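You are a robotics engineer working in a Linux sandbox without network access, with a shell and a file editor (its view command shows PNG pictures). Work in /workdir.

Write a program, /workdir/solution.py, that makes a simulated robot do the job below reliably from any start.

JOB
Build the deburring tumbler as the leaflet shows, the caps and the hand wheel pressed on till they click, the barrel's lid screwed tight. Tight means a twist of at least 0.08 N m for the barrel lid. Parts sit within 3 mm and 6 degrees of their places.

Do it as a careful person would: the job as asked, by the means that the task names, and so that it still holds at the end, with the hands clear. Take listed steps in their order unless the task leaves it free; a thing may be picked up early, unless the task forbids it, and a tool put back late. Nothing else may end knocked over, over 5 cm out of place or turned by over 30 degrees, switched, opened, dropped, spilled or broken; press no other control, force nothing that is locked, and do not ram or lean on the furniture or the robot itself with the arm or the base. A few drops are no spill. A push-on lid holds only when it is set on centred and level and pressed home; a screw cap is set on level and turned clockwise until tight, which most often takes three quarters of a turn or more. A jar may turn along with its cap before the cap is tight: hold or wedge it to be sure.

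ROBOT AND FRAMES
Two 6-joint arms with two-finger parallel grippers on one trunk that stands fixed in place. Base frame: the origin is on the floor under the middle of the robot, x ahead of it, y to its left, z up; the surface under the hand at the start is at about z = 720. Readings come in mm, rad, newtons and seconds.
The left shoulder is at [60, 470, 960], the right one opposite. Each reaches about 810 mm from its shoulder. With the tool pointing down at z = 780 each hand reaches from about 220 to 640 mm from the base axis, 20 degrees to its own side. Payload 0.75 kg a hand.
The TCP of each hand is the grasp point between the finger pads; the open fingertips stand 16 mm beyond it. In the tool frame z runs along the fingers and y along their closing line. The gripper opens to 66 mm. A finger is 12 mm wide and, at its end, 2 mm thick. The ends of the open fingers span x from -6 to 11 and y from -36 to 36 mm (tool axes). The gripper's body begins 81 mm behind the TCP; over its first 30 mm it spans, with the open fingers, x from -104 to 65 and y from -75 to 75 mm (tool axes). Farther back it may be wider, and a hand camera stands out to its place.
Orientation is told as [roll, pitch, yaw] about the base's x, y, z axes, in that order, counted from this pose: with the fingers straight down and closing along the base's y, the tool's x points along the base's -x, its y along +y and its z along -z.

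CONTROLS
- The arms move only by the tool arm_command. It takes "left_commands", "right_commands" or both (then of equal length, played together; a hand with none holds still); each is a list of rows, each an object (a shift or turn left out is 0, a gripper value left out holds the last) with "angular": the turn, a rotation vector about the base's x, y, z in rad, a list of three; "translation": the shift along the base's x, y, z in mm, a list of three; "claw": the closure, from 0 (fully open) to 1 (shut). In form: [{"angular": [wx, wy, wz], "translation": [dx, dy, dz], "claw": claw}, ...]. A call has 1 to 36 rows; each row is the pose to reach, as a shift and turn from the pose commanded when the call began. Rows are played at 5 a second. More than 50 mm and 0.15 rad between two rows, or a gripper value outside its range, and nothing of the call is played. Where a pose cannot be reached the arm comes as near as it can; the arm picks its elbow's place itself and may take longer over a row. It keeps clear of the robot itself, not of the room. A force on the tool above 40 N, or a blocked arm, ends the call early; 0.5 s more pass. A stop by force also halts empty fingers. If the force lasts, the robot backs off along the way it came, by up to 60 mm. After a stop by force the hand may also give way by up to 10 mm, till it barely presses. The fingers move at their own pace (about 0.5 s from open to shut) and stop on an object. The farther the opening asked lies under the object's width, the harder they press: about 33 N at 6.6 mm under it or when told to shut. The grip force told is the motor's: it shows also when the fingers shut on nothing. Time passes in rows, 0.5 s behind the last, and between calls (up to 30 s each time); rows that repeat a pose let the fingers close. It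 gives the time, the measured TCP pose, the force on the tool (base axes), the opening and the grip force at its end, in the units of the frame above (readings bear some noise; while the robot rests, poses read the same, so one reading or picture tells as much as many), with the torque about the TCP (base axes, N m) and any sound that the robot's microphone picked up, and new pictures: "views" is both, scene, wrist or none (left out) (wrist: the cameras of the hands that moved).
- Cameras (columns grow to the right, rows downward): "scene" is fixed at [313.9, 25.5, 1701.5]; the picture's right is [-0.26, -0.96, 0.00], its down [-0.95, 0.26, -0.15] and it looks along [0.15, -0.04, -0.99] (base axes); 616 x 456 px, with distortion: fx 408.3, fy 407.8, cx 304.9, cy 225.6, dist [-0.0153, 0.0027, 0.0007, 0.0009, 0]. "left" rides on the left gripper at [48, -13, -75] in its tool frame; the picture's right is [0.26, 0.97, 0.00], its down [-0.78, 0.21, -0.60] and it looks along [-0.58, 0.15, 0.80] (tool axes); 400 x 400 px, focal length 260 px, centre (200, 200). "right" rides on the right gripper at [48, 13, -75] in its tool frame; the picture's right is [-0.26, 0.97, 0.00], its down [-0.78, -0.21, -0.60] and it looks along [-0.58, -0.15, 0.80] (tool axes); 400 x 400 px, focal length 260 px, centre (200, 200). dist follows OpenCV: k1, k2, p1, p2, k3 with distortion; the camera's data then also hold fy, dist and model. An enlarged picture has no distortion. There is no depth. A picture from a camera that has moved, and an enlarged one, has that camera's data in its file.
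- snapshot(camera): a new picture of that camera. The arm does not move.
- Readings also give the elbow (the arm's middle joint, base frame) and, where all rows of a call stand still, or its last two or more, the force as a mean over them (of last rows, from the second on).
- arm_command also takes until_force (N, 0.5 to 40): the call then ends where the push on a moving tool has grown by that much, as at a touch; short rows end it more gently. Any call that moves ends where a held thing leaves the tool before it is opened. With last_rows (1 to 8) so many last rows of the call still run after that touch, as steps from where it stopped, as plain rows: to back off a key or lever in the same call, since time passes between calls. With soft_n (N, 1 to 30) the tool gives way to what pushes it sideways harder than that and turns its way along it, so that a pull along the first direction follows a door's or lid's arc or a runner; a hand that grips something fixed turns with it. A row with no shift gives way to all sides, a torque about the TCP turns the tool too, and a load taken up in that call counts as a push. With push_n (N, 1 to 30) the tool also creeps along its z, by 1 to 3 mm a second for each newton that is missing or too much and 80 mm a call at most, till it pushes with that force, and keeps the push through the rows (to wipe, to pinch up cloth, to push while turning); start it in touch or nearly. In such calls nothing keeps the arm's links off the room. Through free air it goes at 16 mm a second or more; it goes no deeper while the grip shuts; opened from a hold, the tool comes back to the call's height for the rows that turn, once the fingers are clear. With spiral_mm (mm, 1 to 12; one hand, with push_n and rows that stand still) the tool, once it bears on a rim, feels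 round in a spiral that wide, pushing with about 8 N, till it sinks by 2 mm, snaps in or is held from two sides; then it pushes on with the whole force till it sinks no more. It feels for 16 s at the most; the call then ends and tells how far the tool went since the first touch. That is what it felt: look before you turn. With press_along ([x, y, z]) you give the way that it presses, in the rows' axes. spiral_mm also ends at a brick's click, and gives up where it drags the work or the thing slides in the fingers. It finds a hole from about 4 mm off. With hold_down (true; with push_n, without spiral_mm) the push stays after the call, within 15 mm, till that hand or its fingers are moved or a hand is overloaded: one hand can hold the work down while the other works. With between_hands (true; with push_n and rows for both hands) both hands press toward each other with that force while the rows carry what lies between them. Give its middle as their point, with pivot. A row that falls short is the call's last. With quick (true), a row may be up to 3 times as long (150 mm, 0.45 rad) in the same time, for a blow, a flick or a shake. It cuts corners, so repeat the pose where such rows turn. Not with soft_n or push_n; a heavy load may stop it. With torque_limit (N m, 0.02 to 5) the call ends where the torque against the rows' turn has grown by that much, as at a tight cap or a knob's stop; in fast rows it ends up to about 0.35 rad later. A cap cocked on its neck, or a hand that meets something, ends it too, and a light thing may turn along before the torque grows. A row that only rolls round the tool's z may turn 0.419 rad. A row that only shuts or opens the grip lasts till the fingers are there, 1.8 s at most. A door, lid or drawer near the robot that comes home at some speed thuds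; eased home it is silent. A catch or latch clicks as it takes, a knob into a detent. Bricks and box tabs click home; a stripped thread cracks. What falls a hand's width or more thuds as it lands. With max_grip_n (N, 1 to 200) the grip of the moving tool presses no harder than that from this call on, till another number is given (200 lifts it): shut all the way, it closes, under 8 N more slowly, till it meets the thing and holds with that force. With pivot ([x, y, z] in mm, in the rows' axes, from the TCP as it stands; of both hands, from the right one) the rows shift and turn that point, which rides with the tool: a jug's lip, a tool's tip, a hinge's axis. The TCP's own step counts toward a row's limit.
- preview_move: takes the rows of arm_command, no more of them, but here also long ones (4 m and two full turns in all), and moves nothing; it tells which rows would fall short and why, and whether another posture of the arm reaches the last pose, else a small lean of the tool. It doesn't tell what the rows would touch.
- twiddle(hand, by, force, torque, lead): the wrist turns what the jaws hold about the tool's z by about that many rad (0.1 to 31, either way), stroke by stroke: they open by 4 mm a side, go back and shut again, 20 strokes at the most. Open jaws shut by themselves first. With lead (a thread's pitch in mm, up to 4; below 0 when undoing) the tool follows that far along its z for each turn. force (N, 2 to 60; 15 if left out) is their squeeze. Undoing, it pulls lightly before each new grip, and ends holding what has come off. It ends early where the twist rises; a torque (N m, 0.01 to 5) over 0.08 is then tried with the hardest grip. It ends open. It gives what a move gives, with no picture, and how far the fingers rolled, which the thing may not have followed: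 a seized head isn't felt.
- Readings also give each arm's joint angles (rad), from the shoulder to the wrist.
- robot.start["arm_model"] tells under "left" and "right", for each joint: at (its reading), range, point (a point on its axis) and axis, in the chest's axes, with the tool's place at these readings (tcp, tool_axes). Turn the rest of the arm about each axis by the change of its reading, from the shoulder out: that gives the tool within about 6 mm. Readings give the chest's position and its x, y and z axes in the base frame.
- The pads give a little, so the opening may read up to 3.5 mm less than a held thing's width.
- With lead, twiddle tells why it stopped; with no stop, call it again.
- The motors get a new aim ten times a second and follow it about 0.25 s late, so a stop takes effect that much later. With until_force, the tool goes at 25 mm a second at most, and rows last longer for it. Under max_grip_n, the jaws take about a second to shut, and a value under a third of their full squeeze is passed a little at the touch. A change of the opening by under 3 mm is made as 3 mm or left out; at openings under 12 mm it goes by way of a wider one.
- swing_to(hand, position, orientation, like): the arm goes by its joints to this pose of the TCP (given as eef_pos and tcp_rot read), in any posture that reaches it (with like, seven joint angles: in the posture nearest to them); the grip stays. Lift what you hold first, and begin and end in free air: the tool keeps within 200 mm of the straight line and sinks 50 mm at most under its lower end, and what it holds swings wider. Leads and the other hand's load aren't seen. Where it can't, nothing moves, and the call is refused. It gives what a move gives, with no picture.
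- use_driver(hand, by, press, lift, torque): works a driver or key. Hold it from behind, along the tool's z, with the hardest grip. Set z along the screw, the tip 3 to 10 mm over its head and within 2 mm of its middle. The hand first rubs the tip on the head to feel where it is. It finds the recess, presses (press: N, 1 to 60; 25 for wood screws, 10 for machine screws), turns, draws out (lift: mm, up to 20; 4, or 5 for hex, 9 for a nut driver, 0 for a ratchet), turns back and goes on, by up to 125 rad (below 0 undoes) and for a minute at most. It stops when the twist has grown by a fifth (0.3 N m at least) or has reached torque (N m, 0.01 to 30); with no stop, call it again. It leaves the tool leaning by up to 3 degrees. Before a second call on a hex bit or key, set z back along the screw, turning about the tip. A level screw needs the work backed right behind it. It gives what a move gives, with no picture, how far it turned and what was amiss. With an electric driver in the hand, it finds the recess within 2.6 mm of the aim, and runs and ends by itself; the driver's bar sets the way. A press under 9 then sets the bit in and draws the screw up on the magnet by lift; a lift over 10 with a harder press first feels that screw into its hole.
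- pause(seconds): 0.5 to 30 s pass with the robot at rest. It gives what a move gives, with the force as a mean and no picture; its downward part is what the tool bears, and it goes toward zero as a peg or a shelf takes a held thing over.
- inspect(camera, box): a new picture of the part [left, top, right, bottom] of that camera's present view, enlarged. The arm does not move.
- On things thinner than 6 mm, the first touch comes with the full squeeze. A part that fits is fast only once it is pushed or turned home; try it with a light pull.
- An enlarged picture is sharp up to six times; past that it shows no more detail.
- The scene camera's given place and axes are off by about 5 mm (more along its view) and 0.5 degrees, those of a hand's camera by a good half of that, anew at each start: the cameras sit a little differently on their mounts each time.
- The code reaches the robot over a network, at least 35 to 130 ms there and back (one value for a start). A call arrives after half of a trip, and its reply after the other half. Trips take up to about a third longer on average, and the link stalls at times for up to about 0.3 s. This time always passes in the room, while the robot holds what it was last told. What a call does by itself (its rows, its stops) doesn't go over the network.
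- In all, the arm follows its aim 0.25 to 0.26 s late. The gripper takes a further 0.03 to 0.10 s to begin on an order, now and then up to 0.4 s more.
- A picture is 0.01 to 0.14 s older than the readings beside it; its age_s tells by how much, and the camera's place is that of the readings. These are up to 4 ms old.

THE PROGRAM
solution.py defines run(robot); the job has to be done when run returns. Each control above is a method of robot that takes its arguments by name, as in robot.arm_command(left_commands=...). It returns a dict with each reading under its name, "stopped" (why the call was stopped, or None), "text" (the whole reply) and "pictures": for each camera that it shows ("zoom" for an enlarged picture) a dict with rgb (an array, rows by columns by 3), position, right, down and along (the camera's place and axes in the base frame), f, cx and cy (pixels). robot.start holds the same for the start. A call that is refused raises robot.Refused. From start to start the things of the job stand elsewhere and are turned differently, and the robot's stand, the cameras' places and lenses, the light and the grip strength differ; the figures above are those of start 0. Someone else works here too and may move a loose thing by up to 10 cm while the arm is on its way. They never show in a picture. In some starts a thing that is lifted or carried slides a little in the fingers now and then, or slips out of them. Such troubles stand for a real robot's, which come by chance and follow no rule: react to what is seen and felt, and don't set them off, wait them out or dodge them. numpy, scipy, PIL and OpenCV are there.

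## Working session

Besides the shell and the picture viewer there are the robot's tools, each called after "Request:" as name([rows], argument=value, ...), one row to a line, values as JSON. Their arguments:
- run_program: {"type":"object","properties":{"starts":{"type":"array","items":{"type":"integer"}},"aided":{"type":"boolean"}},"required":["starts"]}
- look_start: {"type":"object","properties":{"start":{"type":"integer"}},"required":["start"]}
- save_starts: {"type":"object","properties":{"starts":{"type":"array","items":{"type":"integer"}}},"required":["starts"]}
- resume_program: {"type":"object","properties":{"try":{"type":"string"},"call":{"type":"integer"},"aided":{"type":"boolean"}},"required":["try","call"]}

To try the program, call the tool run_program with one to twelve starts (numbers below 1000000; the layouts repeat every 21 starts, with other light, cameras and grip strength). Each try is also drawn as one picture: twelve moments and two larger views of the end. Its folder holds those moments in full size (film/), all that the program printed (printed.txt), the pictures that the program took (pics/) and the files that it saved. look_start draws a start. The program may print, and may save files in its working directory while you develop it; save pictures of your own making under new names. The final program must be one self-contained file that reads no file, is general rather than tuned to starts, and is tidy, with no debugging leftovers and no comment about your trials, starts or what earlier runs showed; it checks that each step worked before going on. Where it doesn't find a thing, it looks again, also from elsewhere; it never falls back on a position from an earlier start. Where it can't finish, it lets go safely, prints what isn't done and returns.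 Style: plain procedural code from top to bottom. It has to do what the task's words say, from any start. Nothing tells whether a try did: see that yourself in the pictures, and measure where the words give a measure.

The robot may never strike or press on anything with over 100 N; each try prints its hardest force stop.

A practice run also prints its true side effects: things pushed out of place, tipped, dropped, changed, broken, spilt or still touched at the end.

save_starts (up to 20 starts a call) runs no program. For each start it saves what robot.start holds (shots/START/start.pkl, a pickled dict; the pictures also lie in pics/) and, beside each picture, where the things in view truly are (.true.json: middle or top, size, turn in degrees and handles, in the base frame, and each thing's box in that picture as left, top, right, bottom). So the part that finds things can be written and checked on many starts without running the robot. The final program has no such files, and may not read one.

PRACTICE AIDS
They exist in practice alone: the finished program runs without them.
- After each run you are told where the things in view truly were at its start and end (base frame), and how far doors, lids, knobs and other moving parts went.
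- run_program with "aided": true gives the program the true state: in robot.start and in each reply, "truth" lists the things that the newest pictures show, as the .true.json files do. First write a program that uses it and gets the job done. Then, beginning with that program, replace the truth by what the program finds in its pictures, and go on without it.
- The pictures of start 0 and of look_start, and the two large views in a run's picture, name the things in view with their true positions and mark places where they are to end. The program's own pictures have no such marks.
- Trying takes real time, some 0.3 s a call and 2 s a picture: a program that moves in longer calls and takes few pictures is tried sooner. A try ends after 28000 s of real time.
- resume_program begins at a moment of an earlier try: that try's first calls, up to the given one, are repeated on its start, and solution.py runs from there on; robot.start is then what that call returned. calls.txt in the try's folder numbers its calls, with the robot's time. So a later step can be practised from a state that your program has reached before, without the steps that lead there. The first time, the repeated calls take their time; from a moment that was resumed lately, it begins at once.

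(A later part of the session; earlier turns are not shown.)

```bash
cd /workdir && cat src/k_finding.py src/l_job.py; cat exp/full.py tools/build.py; cat dev/dev.py
```

```text
# ---------------------------------------------------------------- finding things

ON_SIDE, ON_END, OVERTURNED = turn(Y * np.pi / 2), turn(X * np.pi / 2), turn(X * np.pi)
# For each kind of part: its colour, the area that shows it, and the ways it may lie (height, axes, least like turn).
KINDS = {
    "barrel": ("yellow", (1200, 9000), [(0, np.eye(3), 0), (28, LYING[:3, :3], 360)]),
    "pan": ("pale", (3000, 9500), [(0, np.eye(3), 180)]),
    "drive": ("red", (700, 2600), [(20, LYING[:3, :3], 360)]),
    "idle": ("grey", (1100, 3600), [(20, LYING[:3, :3], 180)]),
    "wheel": ("black", (600, 2200), [(0, np.eye(3), 0), (18, OVERTURNED, 0)]),
    "lid": ("black", (400, 1600), [(0, np.eye(3), 0)]),
    "cap": ("orange", (180, 2200), [(0, np.eye(3), 180)]),
    "block": ("pale", (90, 2600), [(0, np.eye(3), 180), (8, ON_SIDE, 360), (12, ON_END, 360)])}
PARTS = ["barrel", "pan", "drive", "idle", "wheel", "lid"] + [f"{part} {n}" for part in ("cap", "block") for n in range(1, 5)]
WORK_AREA = corners([-400, -190, 0], [330, 200, 0])


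def on_table(position, rotation):
    """A pose relative to the table, from a position and axes in the robot's frame."""
    return inverse(place("table")) @ pose(position, rotation)


def outline(view, shape, where):
    mask = np.zeros(view.image.shape[:2], np.uint8)
    for body in shape.bodies:
        points = apply(where, body)
        if apply(inverse(view.place), points)[:, 2].min() > 5:
            cv2.fillConvexPoly(mask, cv2.convexHull(np.round(project(view, points) * 8).astype(np.int32)), 1, shift=3)
    return mask


def grown(mask, pixels):
    return cv2.dilate(mask, cv2.getStructuringElement(cv2.MORPH_ELLIPSE, (2 * int(pixels) + 1,) * 2))


def patches(view, mask, height):
    """The outline and the area of each patch of a mask, laid on a level over the table."""
    result = []
    for contour in cv2.findContours(mask.astype(np.uint8), cv2.RETR_EXTERNAL, cv2.CHAIN_APPROX_SIMPLE)[0]:
        if len(contour) > 3:
            points = on_level(view, contour[:, 0], place("table")[2, 3] + height)[:, :2].astype(np.float32)
            result.append((points, cv2.contourArea(points)))
    return sorted(result, key=lambda patch: -patch[1])


def balance_colours(view):
    """Judges a camera's colour cast by the wood around the base."""
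    spots = np.array([[x, y, 0] for x in range(-260, 261, 10) for y in range(-160, 161, 10) if abs(x) > 110 or abs(y) > 80])
    view.place = place(view.camera + " camera")
    pixels = project(view, apply(place("base"), spots))
    colours = lookup(cv2.blur(view.image, (3, 3)), pixels[in_frame(view, pixels)][None])[0] + 1
    colours = colours[colours[:, 1] > 0.6 * np.median(colours[:, 1])]
    factors = (WOOD / np.median(colours / colours[:, 1:2], axis=0)).astype(np.float32)
    S.balance[view.camera] = S.balance[view.camera] * factors
    view.image, view.maps = view.image * factors, {}


def scene_view(points=None):
    """A picture from the scene camera: all of its view, or the part that holds the points."""
    view = snapshot("scene") if points is None else close_up("scene", points)
    view.place = place("scene camera")
    return view


def find_base():
    """The base is the blue patch of its size; a yellow arrow marks its far end."""
    view = scene_view()
    red, _, blue = cv2.split(cv2.GaussianBlur(view.image, (0, 0), 1.0) + 4)
    bluish = (blue - red) / (blue + red)
    for points, _ in patches(view, bluish > np.median(bluish) + 0.2, 20):
        centre, (length, width), angle = cv2.minAreaRect(points)
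        if abs(max(length, width) - 180) > 22 or abs(min(length, width) - 116) > 20:
            continue
        frame = on_table([*centre, place("table")[2, 3]], turn(Z * (angle + 90 * (width > length)) * DEG))
        settle("base", "table", frame, spread([6, 6, 0.03], [0.03, 0.03, 3]), BASE)
        balance_colours(view)
        view = scene_view(apply(place("base"), corners([-110, -80, 0], [110, 80, 20])))
        if (observe(view, "base") or 0) < 0.4:
            return False
        view.place = place("scene camera")
        arrows = project(view, apply(place("base"), [[[66, -43, 20], [-66, 43, 20]]]))
        ahead, behind = lookup(cv2.blur(likeness(view, "yellow"), (9, 9)), arrows)[0]
        if behind > ahead:
            relabel("base", pose(rotation=turn(Z * np.pi)))
        return True
    return False


def sides(points):
    """Start, direction and length of the straight sides of a patch, which lies to their left."""
    ends = cv2.approxPolyDP(points, 7, True)[::int(np.sign(cv2.contourArea(points, True))), 0].astype(float)
    ends = np.c_[ends, np.full(len(ends), place("table")[2, 3])]
    return [(a, unit(b - a), norm(b - a)) for a, b in zip(ends, np.roll(ends, -1, axis=0))]


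def find_surroundings():
    """Finds the table's edge before the left arm, and the leaflet that stands behind the base."""
    view = scene_view()
    wood = cv2.morphologyEx((likeness(view, "wood") > 0.5).astype(np.uint8), cv2.MORPH_OPEN, np.ones((3, 3)))
    table = cv2.convexHull(patches(view, wood, 0)[0][0])
    inward = place("base")[:3, 3] - S.arms["left"].shoulder
    start, along, _ = max(sides(table), key=lambda side: side[2] * (np.cross(Z, side[1]) @ inward))
    settle("edge", "table", on_table(start, turn(Z * heading(along))), np.zeros(6))
    fronts = []
    for points, area in patches(view, likeness(view, "pale") > 0.5, 0):
        for start, along, length in sides(points) if area > 12000 else ():
            before = start + along * length / 2 - np.cross(Z, along) * 12
            if 250 < length < 460 and lookup(wood, project(view, before[None, None]))[0, 0] \
                    and cv2.pointPolygonTest(table, tuple(before[:2] + 24 * np.cross(Z, along)[:2]), False) > 0:
                fronts.append((norm(before - place("base")[:3, 3]), start, along, length))
    if fronts:
        _, start, along, length = min(fronts, key=lambda front: front[0])
        settle("leaflet", "table", on_table(start + along * max(length / 2, 202), turn(Z * heading(along))), np.zeros(6), LEAFLET)
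    return bool(fronts)


def agreement(view, part, where, blockers):
    """How well a part's outline holds its colour, and nothing but that."""
    shape, tint = SHAPES[part], KINDS[part][0]
    colour = likeness(view, tint) if part != "drive" else np.maximum(likeness(view, tint), likeness(view, "grey"))
    inside = outline(view, shape, where)
    around = grown(inside, 3 * view.focal / norm(where[:3, 3] - view.place[:3, 3]) + 1) - inside
    clear = sum((outline(view, *blocker) for blocker in blockers), 0 * inside) == 0
    return float(colour[(inside > 0) & clear].sum() / (((inside > 0) & clear).sum() + 1)
                 - colour[(around > 0) & clear].sum() / (((around > 0) & clear).sum() + 1))


def fit_part(view, part, spot, direction, blockers):
    """The score and the pose of the likeliest way in which a part lies at a spot."""
    shape, best = SHAPES[part], (0.0, None)
    pixel = project(view, spot)
    for height, rotation, period in KINDS[part][2]:
        step = 180 if shape.radius > 55 else 15
        for yaw in direction + np.arange(0, max(period, 1), step) * DEG:
            frame = pose([0, 0, place("table")[2, 3] + height], turn(Z * yaw) @ rotation)
            centre = apply(frame, shape.middle if part != "drive" else 0 * X)
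            frame = shifted(frame, on_level(view, pixel, centre[2]) - centre)
            errors = lever(pose(apply(frame, shape.middle)), frame[:3, 3]) * spread([4, 4, 0.1], [0.1, 0.1, 6 if period else 0.1])
            change, _, share, _ = match(view, shape, frame, errors @ errors.T, blockers)
            frame = nudged(frame, change)
            best = max(best, (share + agreement(view, part, frame, blockers), frame), key=lambda option: option[0])
        if best[0] > 1.55:
            break
    return best


def find_parts(names, overview):
    """Finds loose parts in a picture of the table.  Gives the names of those that it did not find."""
    for name in names:
        if name in S.things:
            S.things[name].shape, S.things[name].parent = None, "table"
    camera = overview.camera
    overview.place = place(camera + " camera")
    missing = []
    for part, (tint, (least, most), _) in KINDS.items():
        wanted = [name for name in names if kind(name) == part]
        blockers = [(thing.shape, place(name)) for name, thing in S.things.items() if thing.shape and name not in ("rest", camera)]
        taken = grown(sum(outline(overview, *blocker) for blocker in blockers), 2)
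        mask = cv2.morphologyEx(((likeness(overview, tint) > 0.4) & (taken == 0)).astype(np.uint8), cv2.MORPH_CLOSE, np.ones((3, 3)))
        found = []
        for points, area in patches(overview, mask, 20) if wanted else ():
            centre, (length, width), angle = cv2.minAreaRect(points)
            spot = np.r_[centre, place("table")[2, 3] + 20]
            if least < area < most and max(length, width) < 2.3 * SHAPES[part].radius + 10 and apply(inverse(place("edge")), spot)[1] > 0:
                reach = SHAPES[part].radius + 10
                view = scene_view(spot + corners([-reach, -reach, 0], [reach, reach, 0])) if camera == "scene" else overview
                near = [blocker for blocker in blockers if norm(apply(blocker[1], blocker[0].middle) - spot) < blocker[0].radius + 3 * reach]
                found.append((*fit_part(view, part, spot, (angle + 90 * (width > length)) * DEG, near), view))
                say(part, apply(inverse(place("base")), spot), round(area), found[-1][0])
        found = sorted((option for option in found if option[0] > 1.0), key=lambda option: -option[0])
        for name, (_, frame, view) in zip(wanted, found):
            loose = spread([4, 4, 0.3 if part in ROLLERS else 0.03], [0.03, 0.03, 4 * (part not in ROUND or abs(frame[2, 2]) < 0.7)])
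            put(name, "table", frame, loose)
            observe(view, name)
        missing += wanted[len(found):]
    return missing


def put(name, parent, where, sigma):
    """Takes a part to be at a pose; its errors are given in the robot's axes."""
    settle(name, parent, inverse(place(parent)) @ where, np.zeros(6))
    S.things[name].shape = SHAPES[kind(name)]
    stir(name, sigma)

# ---------------------------------------------------------------- the job

def step(part, goal, fit, opening, way=Z, hand="right", coming=None):
    """A step of the leaflet: the part's place on the base, how it is fitted, and the pose in which it comes."""
    return SimpleNamespace(part=part, goal=goal, fit=fit, opening=opening, way=way, hand=hand, coming=coming)


LID = pose(BARREL[:3, 3] - LID_HOME * X, turn(X * 45 * DEG) @ BARREL[:3, :3])
STEPS = [
    step("pan", pose([0, 0, 10]), sink, 66),
    *[step("block", pose([x, y, 10]), sink, 30) for x, y in SOCKETS[::-1]],
    step("drive", shifted(LYING, [0, -21, 47.4]), lay_roller, 26),
    step("idle", shifted(LYING, [0, 21, 47.4]), lay_roller, 26),
    *[step("cap", pose([x, y, 47]), click_cap, 36) for x, y in SOCKETS],
    step("wheel", pose([91, -21, 47.3], turn(X * np.pi) @ LYING[:3, :3]), push_wheel, 54, X),
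    step("barrel", BARREL, lay_barrel, 66, coming=swivelled(BARREL, [0, 0, 66], SLANT)),
    step("lid", LID, screw_lid, 50, -X, "left", shifted(LID, [-10, 0, 4]))]


def steps_left():
    return [todo for todo in STEPS if not any(todo is done for done in S.fitted.values())]


def misfit(name, goal):
    """How far a part is from its place, as a share of what is allowed."""
    now = inverse(place("base")) @ place(name)
    angle = angle_between(now[:3, 2], goal[:3, 2])
    if name == "idle":
        angle = min(angle, np.pi - angle)
    elif kind(name) not in ROUND + ROLLERS:
        angle = max(angle, abs(wrap(heading(now[:3, 0]) - heading(goal[:3, 0]), np.pi)))
    centre = S.things[name].shape.middle
    return max(norm(apply(now, centre) - apply(goal, centre)) / 3, angle / (6 * DEG))


def in_place(view, name):
    """Whether a picture shows a fitted part at its place; None if it does not show the part."""
    share = observe(view, name, 0.4, [stirred(name, spread(size, 1.5 * size)) for size in (1, 3)])
    say("in place", name, share, round(misfit(name, S.fitted[name].goal), 2), inbase(name))
    return None if share is None or 0.25 < share < 0.4 else share >= 0.4 and misfit(name, S.fitted[name].goal) < 0.8


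def fix_in_place(name):
    """A part that is seen to be seated is where its seat holds it."""
    if kind(name) not in ("barrel", "lid"):
        settle(name, "base", S.fitted[name].goal, spread([0.4, 0.4, 0.5], 0.5))


def do_step(todo):
    names = [name for name in loose_parts() if kind(name) == todo.part]
    if not names:
        raise Trouble(f"no {todo.part} is to be seen")
    plan = fetch(todo.hand, names, place("base") @ (todo.goal if todo.coming is None else todo.coming))
    name, hand = plan.name, plan.hand
    goal = inverse(place("base")) @ plan.goal if todo.coming is None else todo.goal
    for _ in range(3):
        if todo.fit(name, goal):
            break
        say("FIT FAILED", name)
        if hand not in S.carried:
            raise Trouble(f"the {name} is not fast")
        relax(hand)
        move(hand, shifted(place(hand), place("base")[:3, :3] @ todo.way * 15))
    else:
        raise Trouble(f"the {name} does not go into its place")
    S.fitted[name] = todo
    if carrier(name):
        let_go(name, "base", todo.opening)
        view = hand_view(hand)
        observe(view, "base")
        if not in_place(view, name):
            raise Trouble(f"the {name} is not seen at its place")
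        fix_in_place(name)
    say("done", name, true(name))


def free_hand(hand):
    """Puts back what a hand carries, lets go of anything else, and parks the hand."""
    arm, plan = S.arms[hand], S.carried.get(hand)
    relax(hand)
    if plan and arm.width > 5:
        try:
            move(hand, shifted(backed(place(hand), 8), Z * 15))
            put_down(plan.name, plan.origin)
        except (Trouble, S.robot.Refused) as trouble:
            print("Could not put the part back:", trouble)
    S.carried.pop(hand, None)
    if arm.width < 60:
        set_claw(hand, arm.width + 10)
    for name in load_of(hand):
        adopt(name, "base")
    if min(hand_gaps(place(hand), arm.width, obstacles(hand))) < 10:
        move(hand, backed(place(hand), 35))
    park(hand)


def survey():
    """Finds the base and the loose parts afresh, and checks what has been fitted."""
    if "base" in S.things:
        stir("base", spread([0.7, 0.7, 0], [0, 0, 0.4]))
        view = scene_view(apply(place("base"), corners([-110, -60, 0], [110, 60, 60])))
    if not ("base" in S.things and seen(view, "base", 0.35)):
        if not find_base():
            raise Trouble("the base is not to be seen")
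        view = scene_view(apply(place("base"), corners([-110, -60, 0], [110, 60, 60])))
    if "leaflet" not in S.things and not find_surroundings():
        raise Trouble("the leaflet is not to be seen")
    for name in list(S.fitted):
        if in_place(view, name) is False:
            del S.fitted[name]
        else:
            fix_in_place(name)
    lost = [name for name in PARTS if name not in S.fitted and not still_there(name)]
    lost = lost and find_parts(lost, scene_view(apply(place("base"), WORK_AREA)))
    if "rest" not in S.things and not set(ROLLERS) & set(lost):
        centre = (place("drive")[:3, 3] + place("idle")[:3, 3]) / 2
        settle("rest", "table", pose(centre * [1, 1, 0], turn(Z * heading(place("drive")[:3, 2]))), np.zeros(6), REST)
    for hand in HANDS:
        if hand not in S.calibrated:
            calibrate(hand)
            park(hand)
            find_surroundings()
    for hand, x, y in (("left", -190, -60), ("right", 170, -60), ("right", 170, 90), ("right", -60, 60), ("left", 0, -120)):
        if lost and view_from(hand, apply(place("base"), [x, y, 0]), 0, 0, 260):
            lost = find_parts(lost, hand_view(hand))
            park(hand)
    say("survey", lost, [(name, inbase(name)) for name in loose_parts()])


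def still_there(name):
    """Whether the scene camera shows a loose part where it was thought to be."""
    if name not in S.things or not S.things[name].shape:
        return False
    view = scene_view(apply(place(name), np.vstack(S.things[name].shape.bodies)))
    if S.things[name].parent == "base":
        return seen(view, name, 0.4, [stirred(name, spread(size, 1.5 * size)) for size in (0.5, 3)])
    return seen(view, name, 0.5, pushes(name, (1.5, 2))) and agreement(view, kind(name), place(name), in_the_way(view, name)) > 0.3


def run(robot):
    set_up(robot)
    setbacks = []
    while len(setbacks) < 30 and setbacks.count(len(steps_left())) < 6:
        try:
            for hand in HANDS:
                free_hand(hand)
            survey()
            if not steps_left():
                break
            for todo in steps_left():
                do_step(todo)
        except (Trouble, robot.Refused) as trouble:
            print("Trouble:", trouble)
            say("TROUBLE", trouble)
        setbacks.append(len(steps_left()))
    else:
        for hand in HANDS:
            try:
                free_hand(hand)
            except (Trouble, robot.Refused) as trouble:
                print("Trouble:", trouble)
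    print("Not done:", ", ".join(todo.part for todo in steps_left()) or "nothing")
_run=run
_do_step=do_step
def do_step(todo):
    checkpoint(f"{[s is todo for s in STEPS].index(True):02d}{todo.part}_{S.robot.n}");_do_step(todo)
def run(robot):
    import traceback
    try: _run(rec.Rec(robot))
    except Exception: say(traceback.format_exc());raise
    say('END',time.process_time())
import sys,glob
s=''.join(open(f).read() for f in sorted(glob.glob('/workdir/src/*.py')))
if len(sys.argv)>1: s+='\n'+open('/workdir/dev/dev.py').read()+'\n'+''.join(open(f).read()+'\n' for f in sys.argv[1:])
compile(s,'solution.py','exec')
open('/workdir/solution.py','w').write(s)
"""development harness: loads the sources, records calls"""
import glob,sys,pickle,json,time,os
sys.path[:0]=['/workdir/dev','/workdir/tools']
from PIL import Image
import rec
np.set_printoptions(linewidth=200,suppress=True,precision=2)
BT=pose([491,-110,720],turn([0,0,-135*DEG]))
LOG=open('dev.txt','w') if '/runs/' in os.getcwd() else sys.stdout
def say(*a): print(f'[{getattr(S.robot,"n",0)}]',*a,file=LOG,flush=True)
def fmt(d): return str(np.r_[d[:3],d[3:]/DEG].round(2))
def overlay(view,items,blockers=(),k=2,gam=.8,col=(255,0,255),crop=None):
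    im=cv2.resize((255*(np.clip(view.image,0,255)/255)**gam).astype(np.uint8),None,fx=k,fy=k,interpolation=cv2.INTER_CUBIC)
    A=[]
    for it in items:
        if isinstance(it,str): sh,pl,bl=S.things[it].shape,place(it),in_the_way(view,it)
        else: (sh,pl),bl=it,list(blockers)
        P=visible_edges(view,sh,pl,bl)[0]
        for u in project(view,P):
            cv2.circle(im,tuple(np.round(((u+.5)*k-.5)*16).astype(int)),8,col,-1,cv2.LINE_AA,4);A.append(u*k)
    if crop and A:
        A=np.array(A);lo=np.maximum(A.min(0)-crop,0).astype(int);hi=(A.max(0)+crop).astype(int);im=im[lo[1]:hi[1],lo[0]:hi[0]]
    return im
def shot(view,names,tag='',k=2):
    view.place=place(view.camera+' camera')
    Image.fromarray(overlay(view,names,k=k)).save(f'o{S.robot.n:04d}{tag}.jpg',quality=88)
def from_truth(truth):
    """puts the parts where the truth says"""
    kinds={'chip pan':'pan','bearing block':'block','drive roller':'drive','idle roller':'idle','tumbler barrel':'barrel','bearing cap':'cap','hand wheel':'wheel','barrel lid':'lid','tumbler base':'base'}
    n={}
    for t in truth:
        k=kinds.get(t['name'])
        if not k: continue
        n[k]=n.get(k,0)+1;name=f'{k} {n[k]}' if k in('block','cap') else k
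        c=np.array(t['centre']);R=turn(Z*t['yaw']*DEG)
        if k in('drive','idle'):
            a=turn(Z*(t['yaw']+90)*DEG)@X
            if a@BT[:3,0]<0:a=-a
            T=pose(c-a*(11 if k=='drive' else 0)-TABLE*Z,np.c_[Z,np.cross(a,Z),a]);sg=spread([.3,.6,.6],[.6,.1,.1])
        else: T=pose([c[0],c[1],0],R);sg=spread([.5,.5,.03],[.03,.03,.5])
        settle(name,'table',T,sg,SHAPES[k])
    for t in truth:
        if t['name']=='leaflet' and t['size'][0]>400:
            R=turn(Z*t['yaw']*DEG);settle('leaflet','table',pose(np.r_[t['centre'][:2],0]-R@Y*96.5,R),spread(1,.1),LEAFLET)
    if 'leaflet' not in S.things: settle('leaflet','table',pose(apply(BT,[10,200,0])-TABLE*Z,BT[:3,:3]),spread(1,.1),LEAFLET)
    settle('edge','table',pose(apply(BT,[0,-200,0])-TABLE*Z,BT[:3,:3]),np.zeros(6))
    a,b=S.things['drive'].local,S.things['idle'].local;c=(a[:3,3]+b[:3,3])/2
    settle('rest','table',pose([c[0],c[1],0],turn(Z*heading(a[:3,2]))),spread(1,.1),REST)
def checkpoint(tag):
    d={k:v for k,v in S.__dict__.items() if k!='robot'};d['fitted']={n:[s is t for s in STEPS].index(True) for n,t in S.fitted.items()}
    for v in S.lenses.values(): v.maps={}
    pickle.dump((S.robot.n,d),open(f'cp_{tag}.pkl','wb'));say('checkpoint',tag)
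def restore(robot,path):
    n,d=pickle.load(open(path,'rb'));S.sounds=[];S.__dict__.update(d);S.robot=robot;robot.n=n;S.fitted={n:STEPS[i] for n,i in S.fitted.items()}
    for name,t in S.things.items():
        k=name.split()[0]
        if k in SHAPES and t.shape: t.shape=SHAPES[k]
        if name.endswith('fingers'): t.shape=finger_shape(S.arms[k].width)
    if 'trunk' not in S.things: settle('trunk',None,pose([0,0,960]),np.zeros(6),TRUNK)
    if 'edge' not in S.things: settle('edge','table',pose(apply(BT,[0,-200,0])-TABLE*Z,BT[:3,:3]),np.zeros(6))
_observe=observe
def observe(view,name,*a,**k):
    c=view.camera+' camera';A=place(name);rel=inverse(place(c))@A;sd=np.sqrt(np.diag(doubt(name,c)))
    sh=_observe(view,name,*a,**k)
    if 'fingers' not in name or (sh or 0)<.7: say('  obs',view.camera,int(view.focal),name,sh and round(sh,2),fmt(difference(place(name),place(c)@rel)),'sd',fmt(sd))
    view.seen=getattr(view,'seen',[])+[name]
    if '/runs/' in os.getcwd():
        if not hasattr(view,'n'): view.n=S.robot.n
        view.place=place(c);Image.fromarray(overlay(view,view.seen,k=2 if view.camera!='scene' else 2)).save(f'o{view.n:04d}.jpg',quality=85)
    return sh
def st(hand,T=None):
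    r=S.readings
    return f"{hand} "+(fmt(difference(place(hand),T)) if T is not None else '')+f" F{r[hand+'_contact_force']} w{r[hand+'_grip_width']} g{r[hand+'_grip_force']} t{r['clock']}"
def extra(r): return [l for l in r['text'].split('\n') if not l.startswith(('left_','right_','clock','chest','truth','right joints','left joints','stops so far')) and l.strip()]
def inbase(name): return fmt(difference(inverse(place('base'))@place(name),np.eye(4)))

_command=command
def command(aims,claw=None,**o):
    r=_command(aims,claw,**o)
    e=extra(r)
    if e or r['stopped']: say('   !!',r['stopped'],e)
    return r
def true(name):
    """the truth of the nearest thing, in the base's frame"""
    t=S.readings.get('truth') or []
    c=middle(name);b=[x for x in t if x['name']=='tumbler base']
    if not t: return ''
    x=min(t,key=lambda x:norm(np.array(x['centre'])-c))
    B=pose(np.array(b[0]['centre'])-10*Z,turn(Z*b[0]['yaw']*DEG)) if b else place('base')
    return f"TRUE {x['name']} {apply(inverse(B),x['centre']).round(1)} yaw {x['yaw']} tilt {x['tilt']} "+(f"base {b[0]['centre']} {b[0]['yaw']}" if b else '')
```

```bash
cd /workdir && ls runs | tail -15; for s in 6 9; do echo "== $s"; grep -E "height|twist" runs/036_start$s/dev.txt | awk '{ if ($2=="height") printf "\n%s %.2f %s %s %s %s|", $1,$3,$4,$5,$6,$7; else if ($2=="twist") printf " %.2f/%.2f", $3,$4; else print }'; done; cat tools/ed.py; cat tools/sum.sh
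```

```text
033_start7
033_start8
033_start9
034_start0
034_start6
035_start0
035_start3
035_start6
035_start9
036_start0
036_start1
036_start3
036_start4
036_start6
036_start9
== 6

[742] 87.34 [ 5.61 -4.33 3.48]| 0.11/-0.12 0.17/-0.11 0.23/-0.06
[750] 87.92 [3.55 0.51 2.75] | 0.09/-0.01 0.18/-0.01 0.20/-0.01
[758] 87.99 [-0.18 1.9 5.6 ]| 0.11/-0.04 0.09/-0.00 0.15/-0.06
[766] 87.87 [-0.6 1.54 4.99] | 0.11/-0.14 0.15/-0.09 0.19/-0.11
[774] 87.61 [0.97 0.29 4.45] | 0.08/-0.06 0.08/0.02 0.21/-0.03
[782] 87.29 [0.28 0.97 6.86] | 0.09/-0.09 0.13/-0.04 0.22/-0.07
[790] 87.05 [0.12 1.52 9.02] | 0.09/-0.11 0.16/-0.08 0.18/-0.08
[798] 86.66 [0.77 0.94 9.52] | 0.06/-0.16 0.16/-0.13 0.20/-0.16
[806] 86.30 [ 1.52 1.23 10.35]| 0.11/-0.09 0.18/-0.16 0.20/-0.11
[814] 85.99 [ 0.8 1.11 10.64]| 0.06/-0.13 0.11/-0.08 0.16/-0.09
[822] 85.67 [ 0.96 1.07 10.48]| 0.08/-0.20 0.18/-0.18 0.24/-0.19
[830] 85.30 [ 1.95 1.67 10.86]| 0.05/-0.10 0.15/-0.19 0.32/-0.25
[838] 84.87 [ 1.58 1.25 10.46]| 0.19/-0.21 0.31/-0.33 0.38/-0.31
[846] 84.58 [ 1.51 2.25 12.65]| 0.50/-0.42[852] final height 84.51344928757673
== 9

[646] 89.65 [ 2.19 -0.57 1.13]| 0.08/-0.11 0.15/-0.13 0.14/-0.08
[654] 89.37 [ 2. -0.08 1.46]| 0.06/0.03 0.14/0.03 0.16/-0.02
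[662] 88.91 [0.64 1.52 2.34] | 0.11/-0.05 0.14/-0.00 0.24/-0.02
[670] 88.58 [0.79 1.28 2.1 ]| 0.10/-0.08 0.21/-0.06 0.20/-0.01
[678] 88.30 [1.02 0.85 1.73] | 0.15/-0.04 0.16/0.01 0.23/0.01
[686] 87.95 [1. 1.26 2.07] | 0.10/-0.04 0.22/-0.06 0.21/0.06
[694] 87.58 [1.68 0.98 1.74] | 0.08/-0.01 0.12/0.06 0.21/0.02
[702] 87.22 [1.45 1.54 1.9 ]| 0.08/-0.06 0.17/-0.04 0.23/-0.06
[710] 86.84 [0.85 1.93 1.97] | 0.11/-0.06 0.15/0.06 0.20/0.02
[718] 86.45 [0.75 1.6 1.61] | 0.08/0.02 0.16/-0.02 0.23/-0.02
[726] 86.05 [0.26 1.36 1.66] | 0.05/-0.03 0.10/0.07 0.19/0.02
[734] 85.60 [-0.7 1.35 1.84] | 0.08/-0.01 0.16/0.01 0.23/-0.06
[742] 85.34 [-0.92 1.16 1.56] | 0.18/-0.18 0.60/-0.33[749] final height 85.21132869874222
def sub(p,*pairs):
    p='/workdir/'+p;s=open(p).read()
    for a,b in pairs:
        assert s.count(a)==1,(p,a,s.count(a))
        s=s.replace(a,b)
    open(p,'w').write(s)
def cut(p,a,b,new):
    p='/workdir/'+p;s=open(p).read();i=s.index(a);j=s.index(b,i) if b else len(s);open(p,'w').write(s[:i]+new+s[j:])
#!/bin/bash
# short summary of each try of a run
for d in /workdir/runs/${1}_*; do echo "== $d $(tail -n 1 $d/calls.txt | cut -c1-20)"; grep -v " obs \|  fits" $d/dev.txt | grep "TROUBLE\|FAILED\| !! \|done \|Trace\|Error\|final\|END" | grep -v "heard: snap'\]$" | sed 's/np.float64//g; s/base \[491.0, -110.0, 730.0\] -135.0//; s/TRUE [a-z ]*//' | grep -v "done \(pan\|block\|cap\|drive\|idle\).*tilt 9\?[01] $" | cut -c1-${W:-170} | head -${2:-14}; done
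```

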